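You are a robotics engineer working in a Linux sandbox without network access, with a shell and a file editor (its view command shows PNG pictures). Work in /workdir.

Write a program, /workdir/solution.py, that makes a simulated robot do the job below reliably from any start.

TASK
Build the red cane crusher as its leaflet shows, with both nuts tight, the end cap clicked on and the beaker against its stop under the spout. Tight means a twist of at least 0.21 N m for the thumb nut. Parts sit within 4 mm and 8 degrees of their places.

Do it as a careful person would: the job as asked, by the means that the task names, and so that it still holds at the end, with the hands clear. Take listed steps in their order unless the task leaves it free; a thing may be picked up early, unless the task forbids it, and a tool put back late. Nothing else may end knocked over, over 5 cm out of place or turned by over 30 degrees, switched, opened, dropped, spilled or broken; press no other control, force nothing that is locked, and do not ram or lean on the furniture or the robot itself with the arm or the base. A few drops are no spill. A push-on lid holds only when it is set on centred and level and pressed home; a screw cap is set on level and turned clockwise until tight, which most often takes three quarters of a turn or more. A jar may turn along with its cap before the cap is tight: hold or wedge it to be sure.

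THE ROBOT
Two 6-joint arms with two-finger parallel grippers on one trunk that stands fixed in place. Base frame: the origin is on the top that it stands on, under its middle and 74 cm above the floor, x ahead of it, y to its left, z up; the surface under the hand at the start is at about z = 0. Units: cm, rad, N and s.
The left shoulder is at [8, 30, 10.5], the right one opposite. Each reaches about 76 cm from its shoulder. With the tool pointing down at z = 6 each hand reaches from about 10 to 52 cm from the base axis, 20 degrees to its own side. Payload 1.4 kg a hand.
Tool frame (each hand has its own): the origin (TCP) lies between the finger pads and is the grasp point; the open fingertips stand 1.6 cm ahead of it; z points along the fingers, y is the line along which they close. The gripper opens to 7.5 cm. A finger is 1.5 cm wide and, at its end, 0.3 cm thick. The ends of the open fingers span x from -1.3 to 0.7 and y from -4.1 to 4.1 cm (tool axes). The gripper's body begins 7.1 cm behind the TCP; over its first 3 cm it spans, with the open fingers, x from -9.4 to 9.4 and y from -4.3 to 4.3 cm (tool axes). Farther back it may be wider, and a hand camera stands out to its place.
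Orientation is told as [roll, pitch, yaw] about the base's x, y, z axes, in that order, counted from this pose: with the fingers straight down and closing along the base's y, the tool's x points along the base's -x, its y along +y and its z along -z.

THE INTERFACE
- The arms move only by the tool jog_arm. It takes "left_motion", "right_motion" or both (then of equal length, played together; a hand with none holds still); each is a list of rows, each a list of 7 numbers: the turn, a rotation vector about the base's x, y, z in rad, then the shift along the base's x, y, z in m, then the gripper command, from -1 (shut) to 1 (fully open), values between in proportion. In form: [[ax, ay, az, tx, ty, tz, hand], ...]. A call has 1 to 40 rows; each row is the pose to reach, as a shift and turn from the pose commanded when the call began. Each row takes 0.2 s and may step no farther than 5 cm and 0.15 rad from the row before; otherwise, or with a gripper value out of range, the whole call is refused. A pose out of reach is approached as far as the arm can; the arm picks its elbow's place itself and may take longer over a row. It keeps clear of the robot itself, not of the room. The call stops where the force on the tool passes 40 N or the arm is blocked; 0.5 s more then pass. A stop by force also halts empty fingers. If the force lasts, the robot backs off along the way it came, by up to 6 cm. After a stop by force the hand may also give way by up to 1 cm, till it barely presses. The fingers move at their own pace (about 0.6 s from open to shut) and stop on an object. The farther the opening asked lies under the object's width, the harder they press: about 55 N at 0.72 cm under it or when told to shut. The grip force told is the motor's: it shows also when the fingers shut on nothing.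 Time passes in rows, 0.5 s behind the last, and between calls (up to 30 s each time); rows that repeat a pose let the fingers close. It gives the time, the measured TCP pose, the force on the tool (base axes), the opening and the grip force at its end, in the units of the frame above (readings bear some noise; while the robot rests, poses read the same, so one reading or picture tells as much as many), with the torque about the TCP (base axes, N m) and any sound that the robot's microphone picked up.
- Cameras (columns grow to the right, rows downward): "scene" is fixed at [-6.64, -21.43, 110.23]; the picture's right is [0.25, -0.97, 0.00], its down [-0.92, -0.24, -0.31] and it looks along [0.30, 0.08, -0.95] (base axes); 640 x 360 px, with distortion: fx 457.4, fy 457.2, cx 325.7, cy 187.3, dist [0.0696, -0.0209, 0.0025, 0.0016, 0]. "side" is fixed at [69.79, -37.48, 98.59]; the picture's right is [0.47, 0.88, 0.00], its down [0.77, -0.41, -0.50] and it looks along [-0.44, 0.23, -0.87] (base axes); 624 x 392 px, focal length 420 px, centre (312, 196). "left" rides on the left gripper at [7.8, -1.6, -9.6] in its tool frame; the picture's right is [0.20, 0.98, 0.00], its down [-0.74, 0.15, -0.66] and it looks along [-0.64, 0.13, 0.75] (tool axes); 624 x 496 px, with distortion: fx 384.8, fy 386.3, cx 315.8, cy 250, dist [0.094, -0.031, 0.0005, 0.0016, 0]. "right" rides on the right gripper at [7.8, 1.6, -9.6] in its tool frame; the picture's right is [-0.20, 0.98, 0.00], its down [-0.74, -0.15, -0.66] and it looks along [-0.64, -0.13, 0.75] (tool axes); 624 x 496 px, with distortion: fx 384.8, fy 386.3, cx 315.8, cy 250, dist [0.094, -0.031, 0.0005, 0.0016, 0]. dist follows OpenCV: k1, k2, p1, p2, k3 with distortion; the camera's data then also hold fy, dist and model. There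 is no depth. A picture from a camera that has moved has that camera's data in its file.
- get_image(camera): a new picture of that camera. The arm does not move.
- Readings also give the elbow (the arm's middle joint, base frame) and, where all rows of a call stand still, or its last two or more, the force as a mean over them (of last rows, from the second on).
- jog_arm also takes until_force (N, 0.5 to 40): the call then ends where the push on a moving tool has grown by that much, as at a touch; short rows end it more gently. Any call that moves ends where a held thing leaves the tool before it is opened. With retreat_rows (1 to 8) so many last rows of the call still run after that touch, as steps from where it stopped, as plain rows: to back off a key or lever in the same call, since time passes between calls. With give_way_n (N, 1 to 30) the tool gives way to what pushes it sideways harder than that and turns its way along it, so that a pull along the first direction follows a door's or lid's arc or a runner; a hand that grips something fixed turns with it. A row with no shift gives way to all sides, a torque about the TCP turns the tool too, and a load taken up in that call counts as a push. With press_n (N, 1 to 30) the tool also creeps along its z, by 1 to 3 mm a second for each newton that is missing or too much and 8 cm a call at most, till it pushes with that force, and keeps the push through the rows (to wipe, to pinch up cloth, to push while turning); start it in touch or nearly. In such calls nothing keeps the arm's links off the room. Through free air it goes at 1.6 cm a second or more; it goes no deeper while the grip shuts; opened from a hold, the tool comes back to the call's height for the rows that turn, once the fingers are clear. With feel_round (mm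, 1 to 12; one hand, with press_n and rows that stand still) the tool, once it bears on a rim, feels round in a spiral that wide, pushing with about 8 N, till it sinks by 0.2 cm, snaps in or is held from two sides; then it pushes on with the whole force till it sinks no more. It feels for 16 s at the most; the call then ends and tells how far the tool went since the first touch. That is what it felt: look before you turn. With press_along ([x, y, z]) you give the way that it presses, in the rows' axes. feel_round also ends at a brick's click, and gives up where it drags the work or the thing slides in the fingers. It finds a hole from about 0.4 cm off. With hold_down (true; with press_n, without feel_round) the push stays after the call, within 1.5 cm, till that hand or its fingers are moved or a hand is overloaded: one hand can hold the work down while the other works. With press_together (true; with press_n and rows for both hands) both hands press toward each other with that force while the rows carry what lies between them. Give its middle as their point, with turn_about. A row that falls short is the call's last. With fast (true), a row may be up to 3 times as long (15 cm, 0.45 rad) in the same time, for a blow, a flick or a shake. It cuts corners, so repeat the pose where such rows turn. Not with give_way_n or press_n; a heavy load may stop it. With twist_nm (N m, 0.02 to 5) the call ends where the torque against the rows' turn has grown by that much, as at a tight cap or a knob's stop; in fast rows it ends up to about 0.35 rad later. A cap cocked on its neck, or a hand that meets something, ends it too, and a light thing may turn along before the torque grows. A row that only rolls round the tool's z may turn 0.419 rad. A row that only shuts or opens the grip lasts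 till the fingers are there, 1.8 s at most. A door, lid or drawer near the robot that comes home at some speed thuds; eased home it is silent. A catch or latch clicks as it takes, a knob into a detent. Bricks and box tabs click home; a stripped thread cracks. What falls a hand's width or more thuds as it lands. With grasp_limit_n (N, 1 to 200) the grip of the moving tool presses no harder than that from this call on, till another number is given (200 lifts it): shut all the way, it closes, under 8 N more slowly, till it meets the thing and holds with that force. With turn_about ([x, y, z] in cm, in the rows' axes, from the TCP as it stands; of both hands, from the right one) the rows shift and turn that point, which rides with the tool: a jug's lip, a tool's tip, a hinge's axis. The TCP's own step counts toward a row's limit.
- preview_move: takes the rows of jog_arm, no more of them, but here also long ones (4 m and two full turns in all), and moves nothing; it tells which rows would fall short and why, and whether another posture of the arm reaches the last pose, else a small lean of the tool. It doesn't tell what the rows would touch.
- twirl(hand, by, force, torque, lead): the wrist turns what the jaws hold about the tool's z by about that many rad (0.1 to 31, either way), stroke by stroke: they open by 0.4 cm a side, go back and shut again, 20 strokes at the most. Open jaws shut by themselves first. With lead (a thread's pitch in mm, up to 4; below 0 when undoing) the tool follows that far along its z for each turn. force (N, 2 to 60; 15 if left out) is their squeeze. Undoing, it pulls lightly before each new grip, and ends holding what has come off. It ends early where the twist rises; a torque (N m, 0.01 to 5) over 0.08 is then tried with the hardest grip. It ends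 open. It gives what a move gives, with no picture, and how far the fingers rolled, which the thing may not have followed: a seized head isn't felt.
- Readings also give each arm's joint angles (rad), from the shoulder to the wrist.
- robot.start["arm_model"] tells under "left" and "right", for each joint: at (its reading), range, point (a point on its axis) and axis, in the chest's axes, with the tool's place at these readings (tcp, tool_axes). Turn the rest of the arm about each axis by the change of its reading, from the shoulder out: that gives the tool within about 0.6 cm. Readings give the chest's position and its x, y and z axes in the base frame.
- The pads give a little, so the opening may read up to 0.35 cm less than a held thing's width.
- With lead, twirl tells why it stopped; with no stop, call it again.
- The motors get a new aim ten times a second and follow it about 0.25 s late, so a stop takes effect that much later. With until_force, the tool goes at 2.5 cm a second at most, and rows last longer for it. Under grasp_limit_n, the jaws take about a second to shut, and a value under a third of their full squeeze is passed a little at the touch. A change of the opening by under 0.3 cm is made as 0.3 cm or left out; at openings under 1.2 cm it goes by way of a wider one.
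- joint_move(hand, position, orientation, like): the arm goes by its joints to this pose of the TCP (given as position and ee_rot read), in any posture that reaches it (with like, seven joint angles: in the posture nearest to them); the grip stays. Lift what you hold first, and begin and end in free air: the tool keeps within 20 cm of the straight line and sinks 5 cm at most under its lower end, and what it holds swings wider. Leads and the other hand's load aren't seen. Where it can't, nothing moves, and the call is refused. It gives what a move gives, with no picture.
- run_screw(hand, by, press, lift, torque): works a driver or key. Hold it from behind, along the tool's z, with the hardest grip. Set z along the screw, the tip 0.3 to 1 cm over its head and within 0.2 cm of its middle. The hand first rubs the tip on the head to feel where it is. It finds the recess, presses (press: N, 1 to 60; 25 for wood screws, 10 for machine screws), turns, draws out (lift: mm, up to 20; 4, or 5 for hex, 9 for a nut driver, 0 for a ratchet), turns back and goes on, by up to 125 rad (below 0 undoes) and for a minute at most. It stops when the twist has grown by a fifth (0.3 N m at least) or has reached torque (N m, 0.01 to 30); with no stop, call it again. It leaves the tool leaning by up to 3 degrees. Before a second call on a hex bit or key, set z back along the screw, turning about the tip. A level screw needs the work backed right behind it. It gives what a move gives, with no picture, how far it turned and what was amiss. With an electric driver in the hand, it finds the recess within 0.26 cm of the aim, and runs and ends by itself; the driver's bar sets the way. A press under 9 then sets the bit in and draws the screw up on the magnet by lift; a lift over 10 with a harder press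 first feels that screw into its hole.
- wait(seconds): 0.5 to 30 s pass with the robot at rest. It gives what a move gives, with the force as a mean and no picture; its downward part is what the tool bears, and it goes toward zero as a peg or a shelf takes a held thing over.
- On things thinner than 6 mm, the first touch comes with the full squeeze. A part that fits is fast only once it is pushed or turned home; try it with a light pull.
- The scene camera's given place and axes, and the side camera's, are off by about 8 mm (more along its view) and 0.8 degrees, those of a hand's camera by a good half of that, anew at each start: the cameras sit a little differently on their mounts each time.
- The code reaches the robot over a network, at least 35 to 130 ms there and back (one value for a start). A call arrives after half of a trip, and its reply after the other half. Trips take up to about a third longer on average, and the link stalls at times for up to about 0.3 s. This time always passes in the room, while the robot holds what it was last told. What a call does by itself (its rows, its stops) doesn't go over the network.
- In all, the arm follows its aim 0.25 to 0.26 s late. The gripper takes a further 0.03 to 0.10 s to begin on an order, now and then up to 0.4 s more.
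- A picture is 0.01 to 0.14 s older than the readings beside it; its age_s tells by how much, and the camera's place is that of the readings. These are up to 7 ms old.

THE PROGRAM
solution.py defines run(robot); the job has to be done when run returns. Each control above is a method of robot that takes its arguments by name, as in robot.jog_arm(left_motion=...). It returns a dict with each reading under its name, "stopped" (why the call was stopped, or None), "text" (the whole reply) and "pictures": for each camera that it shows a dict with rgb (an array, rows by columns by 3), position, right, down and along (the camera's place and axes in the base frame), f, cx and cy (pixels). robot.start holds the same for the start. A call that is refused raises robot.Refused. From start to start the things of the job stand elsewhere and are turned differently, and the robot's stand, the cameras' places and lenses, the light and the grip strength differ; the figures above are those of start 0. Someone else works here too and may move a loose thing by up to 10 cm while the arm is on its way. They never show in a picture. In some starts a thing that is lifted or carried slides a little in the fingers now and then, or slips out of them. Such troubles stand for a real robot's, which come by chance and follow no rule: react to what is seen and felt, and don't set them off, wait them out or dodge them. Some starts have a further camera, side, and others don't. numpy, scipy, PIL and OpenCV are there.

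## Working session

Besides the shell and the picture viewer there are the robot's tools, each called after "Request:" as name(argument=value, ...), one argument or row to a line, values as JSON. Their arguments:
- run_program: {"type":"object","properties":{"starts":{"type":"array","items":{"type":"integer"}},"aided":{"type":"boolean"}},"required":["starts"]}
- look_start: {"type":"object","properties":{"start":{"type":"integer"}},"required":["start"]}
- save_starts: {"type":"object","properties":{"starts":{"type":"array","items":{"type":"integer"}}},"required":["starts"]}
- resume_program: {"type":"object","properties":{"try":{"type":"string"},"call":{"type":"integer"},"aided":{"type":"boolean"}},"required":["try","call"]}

Start 0 reads:
time_s: 0.0
left_position: [39.84, 29.72, 13.73]
left_ee_rot: [-0.005, -0.003, 0.005]
left_ft_force: [0.2, 0.2, -0.4]
left_moment: [0.01, 0.0, -0.01]
left_opening: 7.5
left_grip_force: 0.0
left_joint angles: [0.005, 0.438, 0.0, 1.239, 1.461, 1.566, 0.01]
left_elbow: [19.2, 29.91, 34.4]
right_position: [38.73, -21.93, 12.98]
right_ee_rot: [0.004, 0.009, 0.007]
right_ft_force: [1.3, 0.7, -0.1]
right_moment: [-0.01, 0.02, 0.01]
right_opening: 7.5
right_grip_force: 0.0
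right_joint angles: [0.213, 0.435, 0.0, 1.276, 1.44, 1.566, 0.206]
right_elbow: [18.81, -27.18, 34.41]
chest position: [-0.0, 0.01, 10.5]
chest axes: [[1.0, 0.0, 0.0], [0.0, 1.0, 0.0], [0.0, 0.0, 1.0]]
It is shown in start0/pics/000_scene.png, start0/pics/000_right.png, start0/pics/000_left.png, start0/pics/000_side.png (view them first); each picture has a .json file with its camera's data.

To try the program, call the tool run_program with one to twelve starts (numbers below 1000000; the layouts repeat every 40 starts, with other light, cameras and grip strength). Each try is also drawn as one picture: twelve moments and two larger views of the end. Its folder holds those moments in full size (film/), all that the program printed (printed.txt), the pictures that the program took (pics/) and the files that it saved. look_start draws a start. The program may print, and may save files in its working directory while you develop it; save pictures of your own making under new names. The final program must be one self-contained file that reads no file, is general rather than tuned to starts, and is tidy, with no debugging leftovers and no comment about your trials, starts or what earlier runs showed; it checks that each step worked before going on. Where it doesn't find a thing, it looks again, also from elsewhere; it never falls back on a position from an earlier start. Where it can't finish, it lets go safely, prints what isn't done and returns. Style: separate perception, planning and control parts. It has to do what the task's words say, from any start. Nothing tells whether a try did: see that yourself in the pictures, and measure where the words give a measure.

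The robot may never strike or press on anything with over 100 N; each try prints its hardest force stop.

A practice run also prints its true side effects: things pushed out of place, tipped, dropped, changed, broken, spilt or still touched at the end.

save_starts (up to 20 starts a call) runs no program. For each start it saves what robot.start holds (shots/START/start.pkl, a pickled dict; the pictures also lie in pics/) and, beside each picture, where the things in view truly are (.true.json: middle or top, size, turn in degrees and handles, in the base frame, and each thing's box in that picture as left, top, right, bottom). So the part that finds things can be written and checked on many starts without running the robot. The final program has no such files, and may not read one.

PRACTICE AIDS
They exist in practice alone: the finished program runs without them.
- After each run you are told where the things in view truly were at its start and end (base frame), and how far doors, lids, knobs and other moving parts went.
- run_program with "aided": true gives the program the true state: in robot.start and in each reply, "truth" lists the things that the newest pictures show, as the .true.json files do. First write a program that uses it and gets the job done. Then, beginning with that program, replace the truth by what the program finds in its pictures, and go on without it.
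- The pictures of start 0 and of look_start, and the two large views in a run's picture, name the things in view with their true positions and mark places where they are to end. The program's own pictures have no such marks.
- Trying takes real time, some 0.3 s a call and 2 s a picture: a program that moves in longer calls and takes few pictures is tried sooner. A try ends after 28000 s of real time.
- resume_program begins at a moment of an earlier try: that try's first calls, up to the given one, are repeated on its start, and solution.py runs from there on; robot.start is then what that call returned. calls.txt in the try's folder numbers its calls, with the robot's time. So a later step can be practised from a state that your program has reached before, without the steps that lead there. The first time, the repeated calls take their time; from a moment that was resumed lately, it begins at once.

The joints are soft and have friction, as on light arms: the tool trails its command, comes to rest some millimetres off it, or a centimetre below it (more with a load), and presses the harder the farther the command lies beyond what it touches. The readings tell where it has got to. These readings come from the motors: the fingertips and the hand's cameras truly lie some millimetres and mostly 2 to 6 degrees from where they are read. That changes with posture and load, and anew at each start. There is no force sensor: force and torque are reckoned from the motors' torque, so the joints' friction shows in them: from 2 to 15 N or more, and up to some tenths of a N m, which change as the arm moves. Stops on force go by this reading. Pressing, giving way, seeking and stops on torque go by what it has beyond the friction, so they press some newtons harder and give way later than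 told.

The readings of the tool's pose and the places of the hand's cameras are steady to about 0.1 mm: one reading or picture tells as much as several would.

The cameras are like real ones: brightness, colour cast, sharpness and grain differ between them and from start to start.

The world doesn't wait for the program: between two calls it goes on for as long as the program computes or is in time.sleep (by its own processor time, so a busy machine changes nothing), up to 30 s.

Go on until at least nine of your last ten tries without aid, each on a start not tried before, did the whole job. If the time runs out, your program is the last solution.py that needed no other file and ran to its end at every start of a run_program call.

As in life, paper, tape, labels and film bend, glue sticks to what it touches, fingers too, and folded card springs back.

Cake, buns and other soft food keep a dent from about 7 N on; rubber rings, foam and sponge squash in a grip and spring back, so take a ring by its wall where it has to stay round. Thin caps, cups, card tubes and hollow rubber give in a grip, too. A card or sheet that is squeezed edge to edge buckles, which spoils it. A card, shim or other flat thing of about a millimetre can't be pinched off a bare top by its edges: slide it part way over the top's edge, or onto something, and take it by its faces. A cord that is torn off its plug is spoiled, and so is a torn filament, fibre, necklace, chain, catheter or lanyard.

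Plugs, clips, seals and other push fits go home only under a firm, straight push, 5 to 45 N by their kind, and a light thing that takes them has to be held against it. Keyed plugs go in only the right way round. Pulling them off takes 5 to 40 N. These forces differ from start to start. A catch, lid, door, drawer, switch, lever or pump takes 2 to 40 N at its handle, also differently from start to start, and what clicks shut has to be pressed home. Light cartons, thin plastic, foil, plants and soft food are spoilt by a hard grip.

```bash
cd /workdir; ls -laR . | head -60; cat start0/pics/*.json; nproc; free -g; python3 -c "import cv2,scipy,numpy;print(cv2.__version__,scipy.__version__,numpy.__version__)"; pip list 2>/dev/null
```

```text
.:
total 16
drwxr-xr-x  4 agent agent 4096 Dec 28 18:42 .
drwxr-xr-x 22 root  root  4096 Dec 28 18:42 ..
drwxr-xr-x  2 agent agent 4096 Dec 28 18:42 pics
drwxr-xr-x  3 agent agent 4096 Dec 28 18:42 start0

./pics:
total 8
drwxr-xr-x 2 agent agent 4096 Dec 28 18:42 .
drwxr-xr-x 4 agent agent 4096 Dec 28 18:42 ..

./start0:
total 12
drwxr-xr-x 3 agent agent 4096 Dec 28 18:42 .
drwxr-xr-x 4 agent agent 4096 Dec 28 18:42 ..
drwxr-xr-x 2 agent agent 4096 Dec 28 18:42 pics

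./start0/pics:
total 1512
drwxr-xr-x 2 agent agent   4096 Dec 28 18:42 .
drwxr-xr-x 3 agent agent   4096 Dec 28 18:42 ..
-rw-r--r-- 1 agent agent    270 Jan  1  1970 000_left.json
-rw-r--r-- 1 agent agent 365559 Jan  1  1970 000_left.png
-rw-r--r-- 1 agent agent    272 Jan  1  1970 000_right.json
-rw-r--r-- 1 agent agent 386564 Jan  1  1970 000_right.png
-rw-r--r-- 1 agent agent    275 Jan  1  1970 000_scene.json
-rw-r--r-- 1 agent agent 331011 Jan  1  1970 000_scene.png
-rw-r--r-- 1 agent agent    193 Jan  1  1970 000_side.json
-rw-r--r-- 1 agent agent 430307 Jan  1  1970 000_side.png
{"position": [32.07, 28.11, 23.35], "right": [-0.2075, 0.9782, -0.0059], "down": [0.736, 0.1601, 0.6577], "along": [0.6443, 0.1322, -0.7533], "f": 384.8, "cx": 315.8, "cy": 250.0, "fy": 386.3, "dist": [0.094, -0.031, 0.0005, 0.0016, 0], "model": "radial", "age_s": 0.04}{"position": [30.99, -20.33, 22.77], "right": [0.1971, 0.9804, 0.0021], "down": [0.7459, -0.1513, 0.6488], "along": [0.6364, -0.1263, -0.761], "f": 384.8, "cx": 315.8, "cy": 250.0, "fy": 386.3, "dist": [0.094, -0.031, 0.0005, 0.0016, 0], "model": "radial", "age_s": 0.034}{"position": [-6.64, -21.43, 110.23], "right": [0.2529, -0.9675, 0.0], "down": [-0.9183, -0.2401, -0.3149], "along": [0.3046, 0.0796, -0.9491], "f": 457.4, "cx": 325.7, "cy": 187.3, "fy": 457.2, "dist": [0.0696, -0.0209, 0.0025, 0.0016, 0], "model": "radial", "age_s": 0.103}{"position": [69.79, -37.48, 98.59], "right": [0.4682, 0.8836, 0.0], "down": [0.767, -0.4064, -0.4966], "along": [-0.4388, 0.2325, -0.868], "f": 420.4, "cx": 312.0, "cy": 196.0, "age_s": 0.093}2
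               total        used        free      shared  buff/cache   available
Mem:               3           0           3           0           0           3
Swap:              0           0           0
4.12.0 1.16.1 2.3.5
```

View /workdir/start0/pics/000_scene.png

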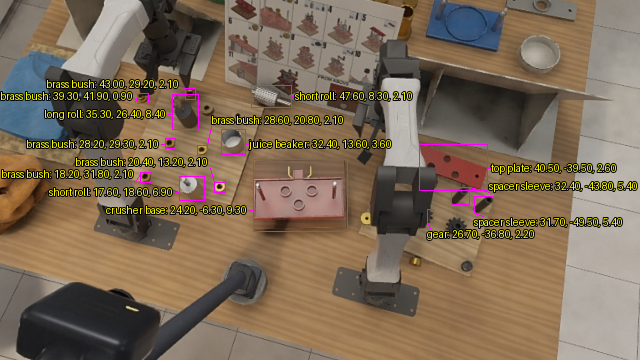

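View /workdir/start0/pics/000_right.png

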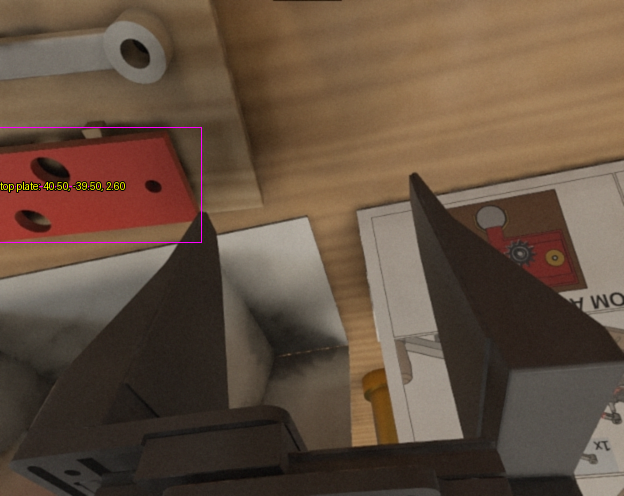

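View /workdir/start0/pics/000_left.png

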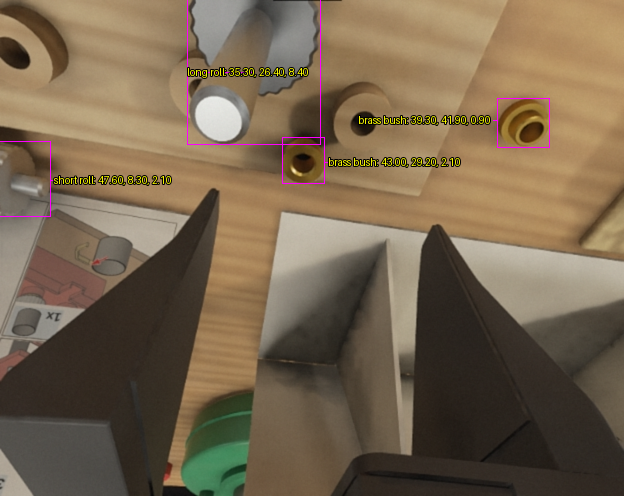

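View /workdir/start0/pics/000_side.png

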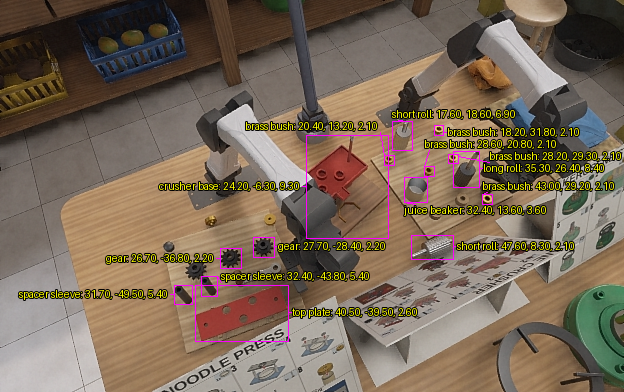

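Request:
save_starts(
  starts=[0,1,2,3,4,5,6,7,8,9,10,11,12,13,14,15,16,17,18,19],
)

```text
shots/0: start.pkl, pics/000_scene.true.json, pics/000_right.true.json, pics/000_left.true.json, pics/000_side.true.json
shots/1: start.pkl, pics/000_scene.true.json, pics/000_right.true.json, pics/000_left.true.json, pics/000_side.true.json
shots/2: start.pkl, pics/000_scene.true.json, pics/000_right.true.json, pics/000_left.true.json, pics/000_side.true.json
shots/3: start.pkl, pics/000_scene.true.json, pics/000_right.true.json, pics/000_left.true.json, pics/000_side.true.json
shots/4: start.pkl, pics/000_scene.true.json, pics/000_right.true.json, pics/000_left.true.json, pics/000_side.true.json
shots/5: start.pkl, pics/000_scene.true.json, pics/000_right.true.json, pics/000_left.true.json, pics/000_side.true.json
shots/6: start.pkl, pics/000_scene.true.json, pics/000_right.true.json, pics/000_left.true.json, pics/000_side.true.json
shots/7: start.pkl, pics/000_scene.true.json, pics/000_right.true.json, pics/000_left.true.json, pics/000_side.true.json
shots/8: start.pkl, pics/000_scene.true.json, pics/000_right.true.json, pics/000_left.true.json, pics/000_side.true.json
shots/9: start.pkl, pics/000_scene.true.json, pics/000_right.true.json, pics/000_left.true.json, pics/000_side.true.json
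shots/10: start.pkl, pics/000_scene.true.json, pics/000_right.true.json, pics/000_left.true.json, pics/000_side.true.json
shots/11: start.pkl, pics/000_scene.true.json, pics/000_right.true.json, pics/000_left.true.json, pics/000_side.true.json
shots/12: start.pkl, pics/000_scene.true.json, pics/000_right.true.json, pics/000_left.true.json, pics/000_side.true.json
shots/13: start.pkl, pics/000_scene.true.json, pics/000_right.true.json, pics/000_left.true.json, pics/000_side.true.json
shots/14: start.pkl, pics/000_scene.true.json, pics/000_right.true.json, pics/000_left.true.json, pics/000_side.true.json
shots/15: start.pkl, pics/000_scene.true.json, pics/000_right.true.json, pics/000_left.true.json, pics/000_side.true.json
shots/16: start.pkl, pics/000_scene.true.json, pics/000_right.true.json, pics/000_left.true.json, pics/000_side.true.json
shots/17: start.pkl, pics/000_scene.true.json, pics/000_right.true.json, pics/000_left.true.json, pics/000_side.true.json
shots/18: start.pkl, pics/000_scene.true.json, pics/000_right.true.json, pics/000_left.true.json, pics/000_side.true.json
shots/19: start.pkl, pics/000_scene.true.json, pics/000_right.true.json, pics/000_left.true.json, pics/000_side.true.json
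```

Request:
save_starts(
  starts=[20,21,22,23,24,25,26,27,28,29,30,31,32,33,34,35,36,37,38,39],
)

```text
shots/20: start.pkl, pics/000_scene.true.json, pics/000_right.true.json, pics/000_left.true.json, pics/000_side.true.json
shots/21: start.pkl, pics/000_scene.true.json, pics/000_right.true.json, pics/000_left.true.json, pics/000_side.true.json
shots/22: start.pkl, pics/000_scene.true.json, pics/000_right.true.json, pics/000_left.true.json, pics/000_side.true.json
shots/23: start.pkl, pics/000_scene.true.json, pics/000_right.true.json, pics/000_left.true.json, pics/000_side.true.json
shots/24: start.pkl, pics/000_scene.true.json, pics/000_right.true.json, pics/000_left.true.json, pics/000_side.true.json
shots/25: start.pkl, pics/000_scene.true.json, pics/000_right.true.json, pics/000_left.true.json, pics/000_side.true.json
shots/26: start.pkl, pics/000_scene.true.json, pics/000_right.true.json, pics/000_left.true.json, pics/000_side.true.json
shots/27: start.pkl, pics/000_scene.true.json, pics/000_right.true.json, pics/000_left.true.json, pics/000_side.true.json
shots/28: start.pkl, pics/000_scene.true.json, pics/000_right.true.json, pics/000_left.true.json, pics/000_side.true.json
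shots/29: start.pkl, pics/000_scene.true.json, pics/000_right.true.json, pics/000_left.true.json, pics/000_side.true.json
shots/30: start.pkl, pics/000_scene.true.json, pics/000_right.true.json, pics/000_left.true.json, pics/000_side.true.json
shots/31: start.pkl, pics/000_scene.true.json, pics/000_right.true.json, pics/000_left.true.json, pics/000_side.true.json
shots/32: start.pkl, pics/000_scene.true.json, pics/000_right.true.json, pics/000_left.true.json, pics/000_side.true.json
shots/33: start.pkl, pics/000_scene.true.json, pics/000_right.true.json, pics/000_left.true.json, pics/000_side.true.json
shots/34: start.pkl, pics/000_scene.true.json, pics/000_right.true.json, pics/000_left.true.json, pics/000_side.true.json
shots/35: start.pkl, pics/000_scene.true.json, pics/000_right.true.json, pics/000_left.true.json, pics/000_side.true.json
shots/36: start.pkl, pics/000_scene.true.json, pics/000_right.true.json, pics/000_left.true.json, pics/000_side.true.json
shots/37: start.pkl, pics/000_scene.true.json, pics/000_right.true.json, pics/000_left.true.json, pics/000_side.true.json
shots/38: start.pkl, pics/000_scene.true.json, pics/000_right.true.json, pics/000_left.true.json, pics/000_side.true.json
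shots/39: start.pkl, pics/000_scene.true.json, pics/000_right.true.json, pics/000_left.true.json, pics/000_side.true.json
```

```bash
cd /workdir; ls -R shots/0; for c in scene right left side; do echo == $c; cat shots/0/pics/000_$c.true.json; echo; done; python3 -c "
import pickle
d=pickle.load(open('shots/0/start.pkl','rb'))
for k,v in d.items():
    if k!='pictures': print(k,':',v)
print(d['pictures']['scene'].keys())
"
```

```text
shots/0:
pics
start.pkl

shots/0/pics:
000_left.json
000_left.png
000_left.true.json
000_right.json
000_right.png
000_right.true.json
000_scene.json
000_scene.png
000_scene.true.json
000_side.json
000_side.png
000_side.true.json
== scene
{"time_s": 0.0, "things": [{"name": "crusher base", "centre": [24.2, -6.3, 9.3], "size": [23.0, 18.0, 18.6], "yaw": 106.0, "tilt": 0, "foot_top_z": [0.0, 18.6], "box": [253, 159, 347, 231]}, {"name": "juice beaker", "centre": [32.4, 13.6, 3.6], "size": [5.0, 5.0, 4.8], "yaw": 36.0, "tilt": 0, "foot_top_z": [1.2, 6.0], "box": [221, 129, 245, 154]}, {"name": "brass bush", "centre": [18.2, 31.8, 2.1], "size": [2.5, 2.5, 1.7], "yaw": -159.0, "tilt": 0, "foot_top_z": [1.2, 2.9], "box": [140, 172, 151, 182]}, {"name": "brass bush", "centre": [20.4, 13.2, 2.1], "size": [2.5, 2.5, 1.7], "yaw": 0.0, "tilt": 0, "foot_top_z": [1.2, 2.9], "box": [214, 182, 225, 192]}, {"name": "brass bush", "centre": [28.6, 20.8, 2.1], "size": [2.5, 2.5, 1.7], "yaw": 161.0, "tilt": 0, "foot_top_z": [1.2, 2.9], "box": [197, 145, 207, 155]}, {"name": "brass bush", "centre": [43.0, 29.2, 2.1], "size": [2.5, 2.5, 1.7], "yaw": 139.0, "tilt": 0, "foot_top_z": [1.2, 2.9], "box": [185, 88, 195, 99]}, {"name": "brass bush", "centre": [39.3, 41.9, 0.9], "size": [2.5, 2.5, 1.7], "yaw": -7.0, "tilt": 180, "foot_top_z": [0.0, 1.7], "box": [137, 93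, 148, 103]}, {"name": "brass bush", "centre": [28.2, 29.3, 2.1], "size": [2.5, 2.5, 1.7], "yaw": 69.0, "tilt": 0, "foot_top_z": [1.2, 2.9], "box": [165, 138, 175, 148]}, {"name": "long roll", "centre": [35.3, 26.4, 8.4], "size": [4.3, 4.3, 14.4], "yaw": 79.0, "tilt": 0, "foot_top_z": [1.2, 15.6], "box": [172, 94, 198, 129]}, {"name": "short roll", "centre": [17.6, 18.6, 6.9], "size": [4.3, 4.3, 11.3], "yaw": 91.0, "tilt": 0, "foot_top_z": [1.2, 12.5], "box": [179, 176, 204, 200]}, {"name": "short roll", "centre": [47.6, 8.3, 2.1], "size": [4.3, 4.3, 11.3], "yaw": -5.0, "tilt": 90, "foot_top_z": [-0.4, 4.6], "box": [251, 85, 291, 107]}, {"name": "spacer sleeve", "centre": [32.4, -43.8, 5.4], "size": [1.9, 1.9, 8.3], "yaw": -97.0, "tilt": 0, "foot_top_z": [1.2, 9.5], "box": [451, 187, 469, 204]}, {"name": "spacer sleeve", "centre": [31.7, -49.5, 5.4], "size": [1.9, 1.9, 8.3], "yaw": -97.0, "tilt": 0, "foot_top_z": [1.2, 9.5], "box": [474, 196, 493, 213]}, {"name": "top plate", "centre": [40.5, -39.5, 2.6], "size": [20.0, 6.0, 0.8], "yaw": -97.0, "tilt": 0, "foot_top_z": [2.2, 3.0], "box": [419, 144, 487, 190]}, {"name": "gear", "centre": [27.7, -28.4, 2.2], "size": [5.1, 5.1, 2.0], "yaw": -97.0, "tilt": 0, "foot_top_z": [1.2, 3.2]}, {"name": "gear", "centre": [26.7, -36.8, 2.2], "size": [5.1, 5.1, 2.0], "yaw": -97.0, "tilt": 0, "foot_top_z": [1.2, 3.2], "box": [427, 209, 433, 223]}]}
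== right
{"time_s": 0.0, "things": [{"name": "crusher base", "centre": [24.2, -6.3, 9.3], "size": [23.0, 18.0, 18.6], "yaw": 106.0, "tilt": 0, "foot_top_z": [0.0, 18.6]}, {"name": "juice beaker", "centre": [32.4, 13.6, 3.6], "size": [5.0, 5.0, 4.8], "yaw": 36.0, "tilt": 0, "foot_top_z": [1.2, 6.0]}, {"name": "brass bush", "centre": [18.2, 31.8, 2.1], "size": [2.5, 2.5, 1.7], "yaw": -159.0, "tilt": 0, "foot_top_z": [1.2, 2.9]}, {"name": "brass bush", "centre": [20.4, 13.2, 2.1], "size": [2.5, 2.5, 1.7], "yaw": 0.0, "tilt": 0, "foot_top_z": [1.2, 2.9]}, {"name": "brass bush", "centre": [28.6, 20.8, 2.1], "size": [2.5, 2.5, 1.7], "yaw": 161.0, "tilt": 0, "foot_top_z": [1.2, 2.9]}, {"name": "brass bush", "centre": [43.0, 29.2, 2.1], "size": [2.5, 2.5, 1.7], "yaw": 139.0, "tilt": 0, "foot_top_z": [1.2, 2.9]}, {"name": "brass bush", "centre": [39.3, 41.9, 0.9], "size": [2.5, 2.5, 1.7], "yaw": -7.0, "tilt": 180, "foot_top_z": [0.0, 1.7]}, {"name": "brass bush", "centre": [28.2, 29.3, 2.1], "size": [2.5, 2.5, 1.7], "yaw": 69.0, "tilt": 0, "foot_top_z": [1.2, 2.9]}, {"name": "long roll", "centre": [35.3, 26.4, 8.4], "size": [4.3, 4.3, 14.4], "yaw": 79.0, "tilt": 0, "foot_top_z": [1.2, 15.6]}, {"name": "short roll", "centre": [17.6, 18.6, 6.9], "size": [4.3, 4.3, 11.3], "yaw": 91.0, "tilt": 0, "foot_top_z": [1.2, 12.5]}, {"name": "short roll", "centre": [47.6, 8.3, 2.1], "size": [4.3, 4.3, 11.3], "yaw": -5.0, "tilt": 90, "foot_top_z": [-0.4, 4.6]}, {"name": "spacer sleeve", "centre": [32.4, -43.8, 5.4], "size": [1.9, 1.9, 8.3], "yaw": -97.0, "tilt": 0, "foot_top_z": [1.2, 9.5]}, {"name": "spacer sleeve", "centre": [31.7, -49.5, 5.4], "size": [1.9, 1.9, 8.3], "yaw": -97.0, "tilt": 0, "foot_top_z": [1.2, 9.5]}, {"name": "top plate", "centre": [40.5, -39.5, 2.6], "size": [20.0, 6.0,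 0.8], "yaw": -97.0, "tilt": 0, "foot_top_z": [2.2, 3.0], "box": [-2, 127, 201, 242]}, {"name": "gear", "centre": [27.7, -28.4, 2.2], "size": [5.1, 5.1, 2.0], "yaw": -97.0, "tilt": 0, "foot_top_z": [1.2, 3.2]}, {"name": "gear", "centre": [26.7, -36.8, 2.2], "size": [5.1, 5.1, 2.0], "yaw": -97.0, "tilt": 0, "foot_top_z": [1.2, 3.2]}]}
== left
{"time_s": 0.0, "things": [{"name": "crusher base", "centre": [24.2, -6.3, 9.3], "size": [23.0, 18.0, 18.6], "yaw": 106.0, "tilt": 0, "foot_top_z": [0.0, 18.6]}, {"name": "juice beaker", "centre": [32.4, 13.6, 3.6], "size": [5.0, 5.0, 4.8], "yaw": 36.0, "tilt": 0, "foot_top_z": [1.2, 6.0]}, {"name": "brass bush", "centre": [18.2, 31.8, 2.1], "size": [2.5, 2.5, 1.7], "yaw": -159.0, "tilt": 0, "foot_top_z": [1.2, 2.9]}, {"name": "brass bush", "centre": [20.4, 13.2, 2.1], "size": [2.5, 2.5, 1.7], "yaw": 0.0, "tilt": 0, "foot_top_z": [1.2, 2.9]}, {"name": "brass bush", "centre": [28.6, 20.8, 2.1], "size": [2.5, 2.5, 1.7], "yaw": 161.0, "tilt": 0, "foot_top_z": [1.2, 2.9]}, {"name": "brass bush", "centre": [43.0, 29.2, 2.1], "size": [2.5, 2.5, 1.7], "yaw": 139.0, "tilt": 0, "foot_top_z": [1.2, 2.9], "box": [282, 137, 324, 183]}, {"name": "brass bush", "centre": [39.3, 41.9, 0.9], "size": [2.5, 2.5, 1.7], "yaw": -7.0, "tilt": 180, "foot_top_z": [0.0, 1.7], "box": [497, 98, 549, 147]}, {"name": "brass bush", "centre": [28.2, 29.3, 2.1], "size": [2.5, 2.5, 1.7], "yaw": 69.0, "tilt": 0, "foot_top_z": [1.2, 2.9]}, {"name": "long roll", "centre": [35.3, 26.4, 8.4], "size": [4.3, 4.3, 14.4], "yaw": 79.0, "tilt": 0, "foot_top_z": [1.2, 15.6], "box": [187, -1, 320, 144]}, {"name": "short roll", "centre": [17.6, 18.6, 6.9], "size": [4.3, 4.3, 11.3], "yaw": 91.0, "tilt": 0, "foot_top_z": [1.2, 12.5]}, {"name": "short roll", "centre": [47.6, 8.3, 2.1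], "size": [4.3, 4.3, 11.3], "yaw": -5.0, "tilt": 90, "foot_top_z": [-0.4, 4.6], "box": [-1, 141, 50, 216]}, {"name": "spacer sleeve", "centre": [32.4, -43.8, 5.4], "size": [1.9, 1.9, 8.3], "yaw": -97.0, "tilt": 0, "foot_top_z": [1.2, 9.5]}, {"name": "spacer sleeve", "centre": [31.7, -49.5, 5.4], "size": [1.9, 1.9, 8.3], "yaw": -97.0, "tilt": 0, "foot_top_z": [1.2, 9.5]}, {"name": "top plate", "centre": [40.5, -39.5, 2.6], "size": [20.0, 6.0, 0.8], "yaw": -97.0, "tilt": 0, "foot_top_z": [2.2, 3.0]}, {"name": "gear", "centre": [27.7, -28.4, 2.2], "size": [5.1, 5.1, 2.0], "yaw": -97.0, "tilt": 0, "foot_top_z": [1.2, 3.2]}, {"name": "gear", "centre": [26.7, -36.8, 2.2], "size": [5.1, 5.1, 2.0], "yaw": -97.0, "tilt": 0, "foot_top_z": [1.2, 3.2]}]}
== side
{"time_s": 0.0, "things": [{"name": "crusher base", "centre": [24.2, -6.3, 9.3], "size": [23.0, 18.0, 18.6], "yaw": 106.0, "tilt": 0, "foot_top_z": [0.0, 18.6], "box": [306, 135, 388, 238]}, {"name": "juice beaker", "centre": [32.4, 13.6, 3.6], "size": [5.0, 5.0, 4.8], "yaw": 36.0, "tilt": 0, "foot_top_z": [1.2, 6.0], "box": [404, 177, 427, 202]}, {"name": "brass bush", "centre": [18.2, 31.8, 2.1], "size": [2.5, 2.5, 1.7], "yaw": -159.0, "tilt": 0, "foot_top_z": [1.2, 2.9], "box": [434, 125, 443, 135]}, {"name": "brass bush", "centre": [20.4, 13.2, 2.1], "size": [2.5, 2.5, 1.7], "yaw": 0.0, "tilt": 0, "foot_top_z": [1.2, 2.9], "box": [384, 155, 394, 165]}, {"name": "brass bush", "centre": [28.6, 20.8, 2.1], "size": [2.5, 2.5, 1.7], "yaw": 161.0, "tilt": 0, "foot_top_z": [1.2, 2.9], "box": [424, 166, 434, 176]}, {"name": "brass bush", "centre": [43.0, 29.2, 2.1], "size": [2.5, 2.5, 1.7], "yaw": 139.0, "tilt": 0, "foot_top_z": [1.2, 2.9], "box": [482, 194, 492, 204]}, {"name": "brass bush", "centre": [39.3, 41.9, 0.9], "size":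 [2.5, 2.5, 1.7], "yaw": -7.0, "tilt": 180, "foot_top_z": [0.0, 1.7]}, {"name": "brass bush", "centre": [28.2, 29.3, 2.1], "size": [2.5, 2.5, 1.7], "yaw": 69.0, "tilt": 0, "foot_top_z": [1.2, 2.9], "box": [448, 154, 458, 163]}, {"name": "long roll", "centre": [35.3, 26.4, 8.4], "size": [4.3, 4.3, 14.4], "yaw": 79.0, "tilt": 0, "foot_top_z": [1.2, 15.6], "box": [453, 151, 479, 187]}, {"name": "short roll", "centre": [17.6, 18.6, 6.9], "size": [4.3, 4.3, 11.3], "yaw": 91.0, "tilt": 0, "foot_top_z": [1.2, 12.5], "box": [392, 121, 412, 150]}, {"name": "short roll", "centre": [47.6, 8.3, 2.1], "size": [4.3, 4.3, 11.3], "yaw": -5.0, "tilt": 90, "foot_top_z": [-0.4, 4.6], "box": [411, 235, 453, 259]}, {"name": "spacer sleeve", "centre": [32.4, -43.8, 5.4], "size": [1.9, 1.9, 8.3], "yaw": -97.0, "tilt": 0, "foot_top_z": [1.2, 9.5], "box": [201, 276, 217, 296]}, {"name": "spacer sleeve", "centre": [31.7, -49.5, 5.4], "size": [1.9, 1.9, 8.3], "yaw": -97.0, "tilt": 0, "foot_top_z": [1.2, 9.5], "box": [174, 285, 192, 304]}, {"name": "top plate", "centre": [40.5, -39.5, 2.6], "size": [20.0, 6.0, 0.8], "yaw": -97.0, "tilt": 0, "foot_top_z": [2.2, 3.0], "box": [195, 285, 288, 341]}, {"name": "gear", "centre": [27.7, -28.4, 2.2], "size": [5.1, 5.1, 2.0], "yaw": -97.0, "tilt": 0, "foot_top_z": [1.2, 3.2], "box": [253, 237, 274, 257]}, {"name": "gear", "centre": [26.7, -36.8, 2.2], "size": [5.1, 5.1, 2.0], "yaw": -97.0, "tilt": 0, "foot_top_z": [1.2, 3.2], "box": [220, 248, 241, 268]}]}
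stopped : None
text : time_s: 0.0
left_position: [39.84, 29.72, 13.73]
left_ee_rot: [-0.005, -0.003, 0.005]
left_ft_force: [0.2, 0.2, -0.4]
left_moment: [0.01, 0.0, -0.01]
left_opening: 7.5
left_grip_force: 0.0
left_joint angles: [0.005, 0.438, 0.0, 1.239, 1.461, 1.566, 0.01]
left_elbow: [19.2, 29.91, 34.4]
right_position: [38.73, -21.93, 12.98]
right_ee_rot: [0.004, 0.009, 0.007]
right_ft_force: [1.3, 0.7, -0.1]
right_moment: [-0.01, 0.02, 0.01]
right_opening: 7.5
right_grip_force: 0.0
right_joint angles: [0.213, 0.435, 0.0, 1.276, 1.44, 1.566, 0.206]
right_elbow: [18.81, -27.18, 34.41]
chest position: [-0.0, 0.01, 10.5]
chest axes: [[1.0, 0.0, 0.0], [0.0, 1.0, 0.0], [0.0, 0.0, 1.0]]
time_s : 0.0
left_position : [39.84, 29.72, 13.73]
left_ee_rot : [-0.005, -0.003, 0.005]
left_ft_force : [0.2, 0.2, -0.4]
left_moment : [0.01, 0.0, -0.01]
left_opening : 7.5
left_grip_force : 0.0
left_joint angles : [0.005, 0.438, 0.0, 1.239, 1.461, 1.566, 0.01]
left_elbow : [19.2, 29.91, 34.4]
right_position : [38.73, -21.93, 12.98]
right_ee_rot : [0.004, 0.009, 0.007]
right_ft_force : [1.3, 0.7, -0.1]
right_moment : [-0.01, 0.02, 0.01]
right_opening : 7.5
right_grip_force : 0.0
right_joint angles : [0.213, 0.435, 0.0, 1.276, 1.44, 1.566, 0.206]
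right_elbow : [18.81, -27.18, 34.41]
chest position : [-0.0, 0.01, 10.5]
chest axes : [[1.0, 0.0, 0.0], [0.0, 1.0, 0.0], [0.0, 0.0, 1.0]]
arm_model : {'left': {'at': [0.00454, 0.43773, 0.0, 1.23953, 1.46154, 1.56504, 0.00977], 'range': [[-2.58309, 3.01942], [-1.53589, 2.05949], [0.0, 0.0], [0.03491, 3.05433], [-1.53589, 1.53589], [0.03491, 3.10669], [-2.05949, 2.05949]], 'point': [[6.0, 30.0, -4.09], [8.0, 29.99, 0.0], [8.0, 29.99, 0.0], [19.19, 29.94, 23.92], [44.19, 29.82, 27.28], [48.16, 29.81, 19.89], [44.22, 29.81, 16.35]], 'axis': [[0.0, 0.0, -1.0], [0.0045, 1.0, 0.0], [0.0, 0.0, 0.0], [0.0045, 1.0, 0.0], [0.0045, 1.0, 0.0], [1.0, -0.0045, 0.0029], [-0.0029, 0.0058, 1.0]], 'slides': [False, False, False, False, False, False, False], 'tcp': [39.86, 29.71, 3.24], 'tool_axes': [[-1.0, -0.0052, -0.0028], [-0.0052, 1.0, -0.0059], [0.0029, -0.0058, -1.0]]}, 'right': {'at': [0.21223, 0.43494, 0.0, 1.27549, 1.43972, 1.56504, 0.20577], 'range': [[-2.58309, 3.01942], [-1.53589, 2.05949], [0.0, 0.0], [0.03491, 3.05433], [-1.53589, 1.53589], [0.03491, 3.10669], [-2.05949, 2.05949]], 'point': [[6.0, -30.0, -4.09], [7.95, -29.58, 0.0], [7.95, -29.58, 0.0], [18.83, -27.23, 23.95], [43.36, -21.95, 26.48], [47.16, -21.13, 19.05], [43.27, -21.95, 15.55]], 'axis': [[0.0, 0.0, 1.0], [-0.2106, 0.9776, 0.0], [0.0, 0.0, 0.0], [-0.2106, 0.9776, 0.0], [-0.2106, 0.9776, 0.0], [-0.9775, -0.2106, 0.0086], [-0.0096, 0.0038, -0.9999]], 'slides': [False, False, False, False, False, False, False], 'tcp': [38.74, -21.93, 2.49], 'tool_axes': [[-0.9999, -0.0065, 0.0096], [-0.0065, 1.0, 0.0038], [-0.0096, 0.0038, -0.9999]]}}
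dict_keys(['position', 'right', 'down', 'along', 'f', 'cx', 'cy', 'fy', 'dist', 'model', 'age_s', 'rgb'])
```

```bash
cd /workdir; mkdir -p tmp; python3 -c "
import cv2
for c in ['scene','side']:
    im=cv2.imread(f'shots/0/pics/000_{c}.png'); cv2.imwrite(f'tmp/s0_{c}.png',cv2.resize(im,None,fx=2.5,fy=2.5,interpolation=cv2.INTER_CUBIC))
"
```

```text
(no output)
```

View /workdir/tmp/s0_scene.png

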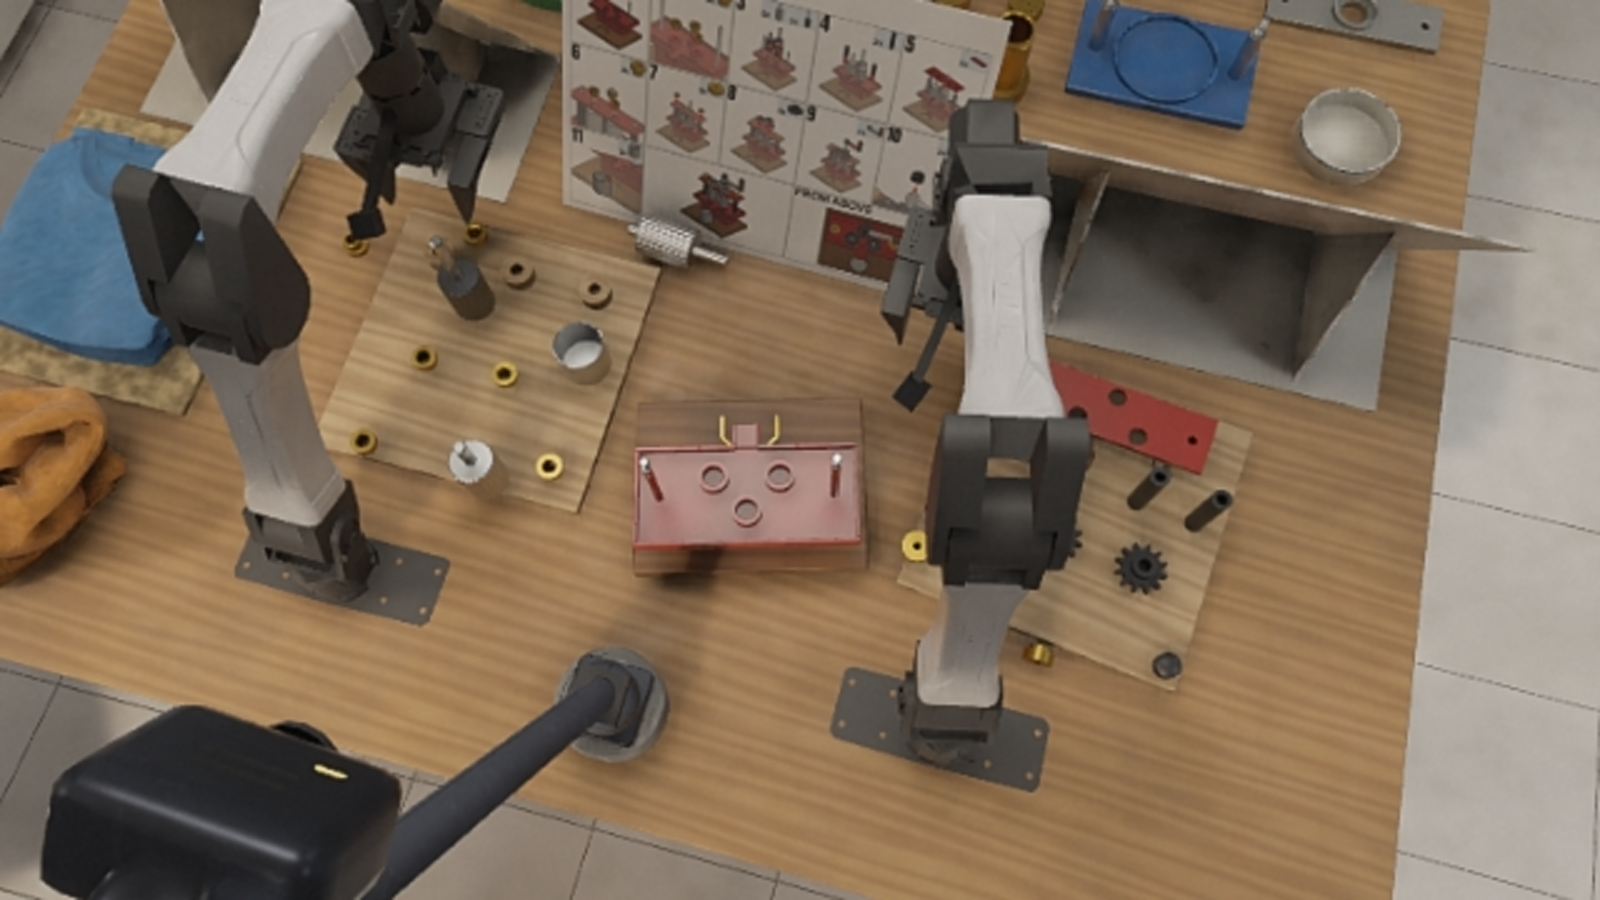

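View /workdir/tmp/s0_side.png

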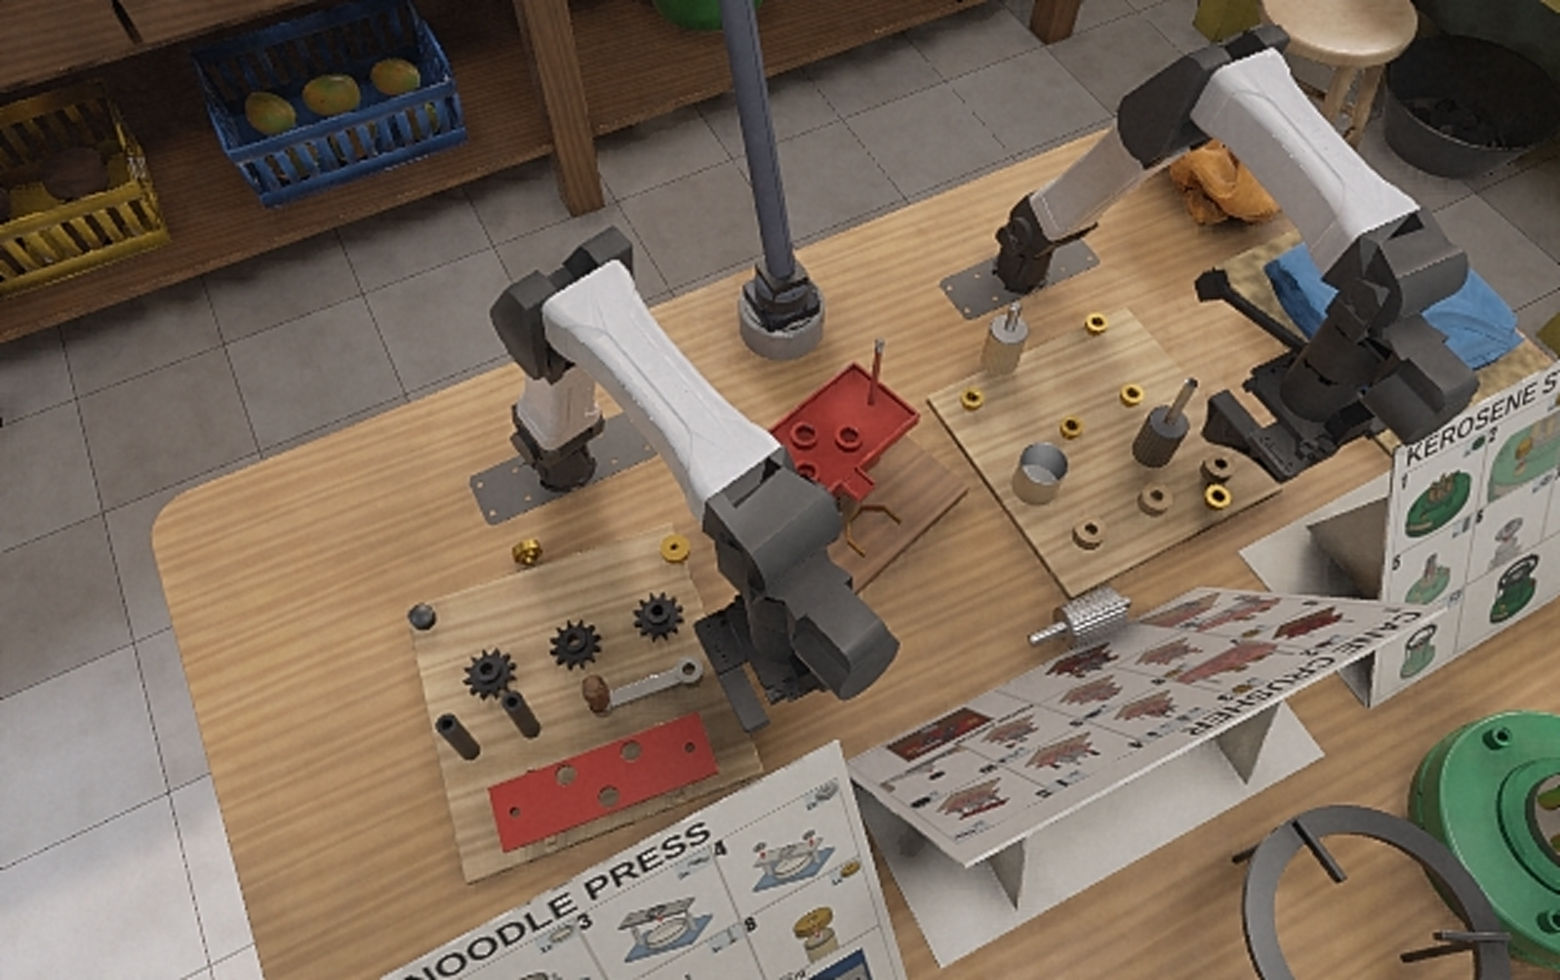

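```bash
cd /workdir; cat > tmp/truth.py <<'E'
import json,glob,os
def truth(s):
    things={}
    for c in ['scene','side','left','right']:
        p=f'/workdir/shots/{s}/pics/000_{c}.true.json'
        if os.path.exists(p):
            for t in json.load(open(p))['things']:
                things[(t['name'],tuple(t['centre']))]=t
    return list(things.values())
if __name__=='__main__':
    for s in range(40):
        T=truth(s)
        b=[t for t in T if t['name']=='crusher base'][0]
        print(s,'base',b['centre'][:2],b['yaw'],len(T),'|',[(t['name'],t['centre'],t['yaw'],t['tilt']) for t in T if t['tilt']>5 or (t['foot_top_z'][0]<0.9 and t['name']!='crusher base')])
    names={}
    for s in range(40):
        for t in truth(s): names.setdefault((t['name'],tuple(t['size'])),0); names[(t['name'],tuple(t['size']))]+=1
    print(names)
E
python3 tmp/truth.py
```

```text
0 base [24.2, -6.3] 106.0 16 | [('brass bush', [39.3, 41.9, 0.9], -7.0, 180), ('short roll', [47.6, 8.3, 2.1], -5.0, 90)]
1 base [24.8, -6.5] 25.0 16 | [('brass bush', [15.3, 18.0, 0.9], 40.0, 6)]
2 base [33.6, 21.2] -92.0 16 | [('brass bush', [48.8, 65.7, 1.2], -120.0, 180), ('brass bush', [27.8, 68.6, 0.9], -40.0, 6), ('long roll', [7.4, 44.9, 2.2], -87.0, 90), ('gear', [17.2, -0.7, 2.0], 173.0, 25)]
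3 base [28.2, 4.1] -91.0 16 | [('brass bush', [41.1, 32.7, 2.2], -24.0, 71), ('long roll', [47.5, 35.2, 2.2], -175.0, 90)]
4 base [34.9, -4.9] -92.0 16 | [('short roll', [41.8, 8.9, 2.1], 68.0, 90), ('gear', [30.3, -25.8, 1.9], 75.0, 21)]
5 base [26.8, -7.3] -92.0 16 | [('long roll', [46.4, 12.7, 2.1], 72.0, 90), ('short roll', [31.3, 10.1, 5.7], -101.0, 0)]
6 base [27.7, 21.9] 159.0 16 | [('brass bush', [35.8, 71.2, 0.9], 134.0, 180), ('brass bush', [20.6, 70.0, 0.9], -118.0, 180), ('short roll', [28.3, 67.2, 5.7], -22.0, 0)]
7 base [27.0, -15.6] 174.0 16 | [('brass bush', [15.0, 13.1, 0.9], -99.0, 6), ('short roll', [44.4, 33.7, 2.2], 175.0, 90)]
8 base [29.3, -6.4] -88.0 16 | [('brass bush', [38.7, 38.4, 0.9], -158.0, 6), ('short roll', [33.7, 7.4, 2.2], -90.0, 91), ('gear', [21.5, -22.3, 1.8], -180.0, 21)]
9 base [28.8, 22.6] 152.0 16 | [('brass bush', [36.8, 36.8, 0.9], -111.0, 180), ('short roll', [8.1, 43.6, 2.1], 92.0, 90)]
10 base [21.8, 10.6] 166.0 16 | [('brass bush', [45.6, 62.1, 0.9], 64.0, 180), ('long roll', [38.0, 29.3, 7.2], -66.0, 0)]
11 base [22.1, -6.5] -94.0 16 | [('brass bush', [16.2, 36.9, 0.9], -16.0, 7), ('long roll', [35.0, 37.1, 7.2], 2.0, 0), ('short roll', [30.6, 22.7, 3.3], 89.0, 90)]
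12 base [22.5, 28.5] -93.0 16 | [('brass bush', [21.7, 76.5, 0.9], 70.0, 180), ('long roll', [42.4, 41.5, 2.1], 13.0, 90), ('gear', [37.9, 8.0, 1.9], -94.0, 23)]
13 base [29.4, 12.7] 127.0 16 | [('brass bush', [13.3, 37.5, 0.9], 71.0, 180)]
14 base [32.8, 3.4] 88.0 16 | [('brass bush', [15.2, 51.2, 0.9], -106.0, 180), ('brass bush', [25.8, 50.9, 0.9], 144.0, 180), ('short roll', [47.9, 31.1, 2.2], 163.0, 90), ('gear', [22.7, -12.4, 1.8], -178.0, 21)]
15 base [26.5, -5.9] -25.0 16 | [('brass bush', [15.9, 26.0, 0.9], -170.0, 6), ('brass bush', [31.3, 42.0, 0.9], 3.0, 180), ('brass bush', [45.2, 8.6, 1.0], 1.0, 71), ('long roll', [49.6, 24.6, 2.1], -31.0, 90), ('short roll', [44.9, 25.8, 3.3], 177.0, 90)]
16 base [29.4, -17.8] -81.0 16 | [('brass bush', [35.4, 27.3, 1.2], 1.0, 90), ('brass bush', [46.4, 28.8, 0.9], 8.0, 180), ('brass bush', [24.3, 16.3, 2.1], 29.0, 180), ('short roll', [29.5, 8.5, 3.3], -83.0, 90), ('short roll', [32.2, -3.3, 3.1], 125.0, 98)]
17 base [30.6, -15.6] 168.0 16 | [('brass bush', [48.2, 18.4, 1.0], 54.0, 171), ('short roll', [29.4, 25.9, 3.3], -99.0, 90)]
18 base [26.7, -15.6] -25.0 16 | [('brass bush', [44.5, -1.5, 1.1], 165.0, 78), ('short roll', [54.1, 22.8, 2.4], -86.0, 90), ('gear', [39.3, -33.0, 1.9], -4.0, 21)]
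19 base [31.1, -5.9] -92.0 16 | [('brass bush', [40.6, 41.9, 0.9], -107.0, 180), ('brass bush', [42.7, 8.5, 1.1], 154.0, 75), ('long roll', [48.9, 24.2, 2.1], -168.0, 94), ('gear', [42.9, -26.2, 2.0], 174.0, 27)]
20 base [27.6, -2.9] 88.0 16 | [('juice beaker', [32.5, 13.2, 3.3], 172.0, 27), ('long roll', [43.1, 13.8, 7.2], -114.0, 0)]
21 base [30.0, -7.0] -90.0 16 | [('brass bush', [18.7, 41.5, 0.9], -150.0, 180), ('brass bush', [13.3, 29.1, 0.9], -116.0, 180), ('brass bush', [49.1, 27.4, 1.0], 120.0, 172), ('gear', [17.6, -24.1, 1.9], 131.0, 22)]
22 base [25.9, 28.5] 82.0 16 | [('brass bush', [8.3, 64.2, 0.9], -157.0, 180)]
23 base [27.1, 8.5] 176.0 16 | [('brass bush', [28.5, 20.4, 0.9], 145.0, 180), ('brass bush', [37.7, 23.2, 1.2], -178.0, 90), ('long roll', [7.1, 57.3, 2.2], -93.0, 90), ('short roll', [19.2, 23.6, 5.7], -7.0, 0), ('short roll', [48.5, 36.8, 2.1], -2.0, 90)]
24 base [22.4, -8.6] -158.0 16 | [('long roll', [46.6, 13.5, 2.1], 1.0, 90), ('short roll', [33.9, 0.5, 2.1], 0.0, 90)]
25 base [23.1, 0.4] 12.0 16 | [('brass bush', [41.0, 18.5, 0.9], -102.0, 7), ('brass bush', [26.4, 51.7, 0.9], 123.0, 180), ('brass bush', [18.0, 51.8, 0.9], 110.0, 180), ('long roll', [31.5, 18.5, 7.2], 61.0, 0)]
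26 base [30.0, -17.0] -90.0 16 | [('long roll', [16.4, -0.7, 7.2], -103.0, 0), ('short roll', [40.0, -0.7, 5.7], 16.0, 0), ('gear', [17.1, -54.7, 1.9], 76.0, 23)]
27 base [26.8, -17.6] -168.0 16 | [('long roll', [17.5, -9.0, 2.3], 179.0, 88)]
28 base [27.1, 2.4] 83.0 16 | [('brass bush', [35.1, 51.6, 0.9], -37.0, 180)]
29 base [26.1, -8.0] -30.0 16 | [('brass bush', [45.9, 32.1, 1.1], 97.0, 73), ('brass bush', [36.3, 8.5, 0.9], -93.0, 6)]
30 base [26.8, 3.7] -92.0 16 | [('brass bush', [43.2, 15.6, 0.9], 89.0, 180), ('long roll', [30.3, 57.4, 2.2], 177.0, 90), ('short roll', [8.7, 48.6, 2.2], -105.0, 90), ('gear', [24.7, -14.6, 2.1], -105.0, 28)]
31 base [23.0, -6.2] 17.0 16 | [('brass bush', [16.0, 29.3, 1.1], 95.0, 72), ('brass bush', [15.7, 14.5, 1.2], 91.0, 90), ('long roll', [16.2, 9.4, 7.2], 175.0, 0), ('short roll', [35.1, 45.8, 2.1], -179.0, 90)]
32 base [23.5, 11.4] 172.0 16 | [('long roll', [50.9, 44.1, 2.1], 104.0, 90)]
33 base [23.7, 2.9] 101.0 16 | [('brass bush', [29.0, 51.2, 0.9], -155.0, 180), ('brass bush', [41.7, 51.4, 0.9], 110.0, 180)]
34 base [26.5, -6.7] 90.0 16 | [('long roll', [33.8, 33.1, 3.3], 33.0, 90), ('short roll', [35.1, 41.4, 2.5], -159.0, 104)]
35 base [30.0, 13.2] -22.0 16 | [('brass bush', [16.8, 58.4, 0.9], -111.0, 7), ('short roll', [16.2, 33.7, 5.7], -83.0, 0)]
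36 base [28.5, 12.6] -5.0 16 | [('brass bush', [18.0, 61.3, 0.9], 21.0, 180), ('short roll', [54.6, 50.4, 2.4], -89.0, 90), ('gear', [18.7, -2.7, 1.9], 87.0, 23)]
37 base [29.7, 22.1] -93.0 16 | [('juice beaker', [28.0, 38.2, 3.2], 77.0, 25), ('brass bush', [41.7, 35.0, 0.9], -128.0, 180), ('brass bush', [30.0, 68.5, 0.9], -2.0, 6), ('short roll', [16.0, 60.5, 5.7], 118.0, 0), ('short roll', [34.1, 76.0, 2.2], -173.0, 90)]
38 base [31.4, 2.8] -105.0 16 | [('brass bush', [31.2, 52.2, 0.9], 93.0, 180), ('short roll', [54.5, 44.6, 2.4], -90.0, 90)]
39 base [27.8, 3.5] -158.0 16 | [('brass bush', [42.9, 46.7, 1.1], 81.0, 72), ('short roll', [30.3, 55.7, 2.1], -172.0, 90)]
{('crusher base', (23.0, 18.0, 18.6)): 40, ('juice beaker', (5.0, 5.0, 4.8)): 40, ('brass bush', (2.5, 2.5, 1.7)): 240, ('long roll', (4.3, 4.3, 14.4)): 40, ('short roll', (4.3, 4.3, 11.3)): 80, ('spacer sleeve', (1.9, 1.9, 8.3)): 80, ('top plate', (20.0, 6.0, 0.8)): 40, ('gear', (5.1, 5.1, 2.0)): 80}
```

```bash
cd /workdir; python3 -c "
import cv2,numpy as np
for k in range(4):
    ims=[cv2.imread(f'shots/{s}/pics/000_scene.png') for s in range(1+k*9,10+k*9)]
    for i,im in enumerate(ims): cv2.putText(im,str(1+k*9+i),(5,25),0,0.9,(0,255,255),2)
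    cv2.imwrite(f'tmp/m{k}.png',np.vstack([np.hstack(ims[i*3:i*3+3]) for i in range(3)]))
"
```

```text
(no output)
```

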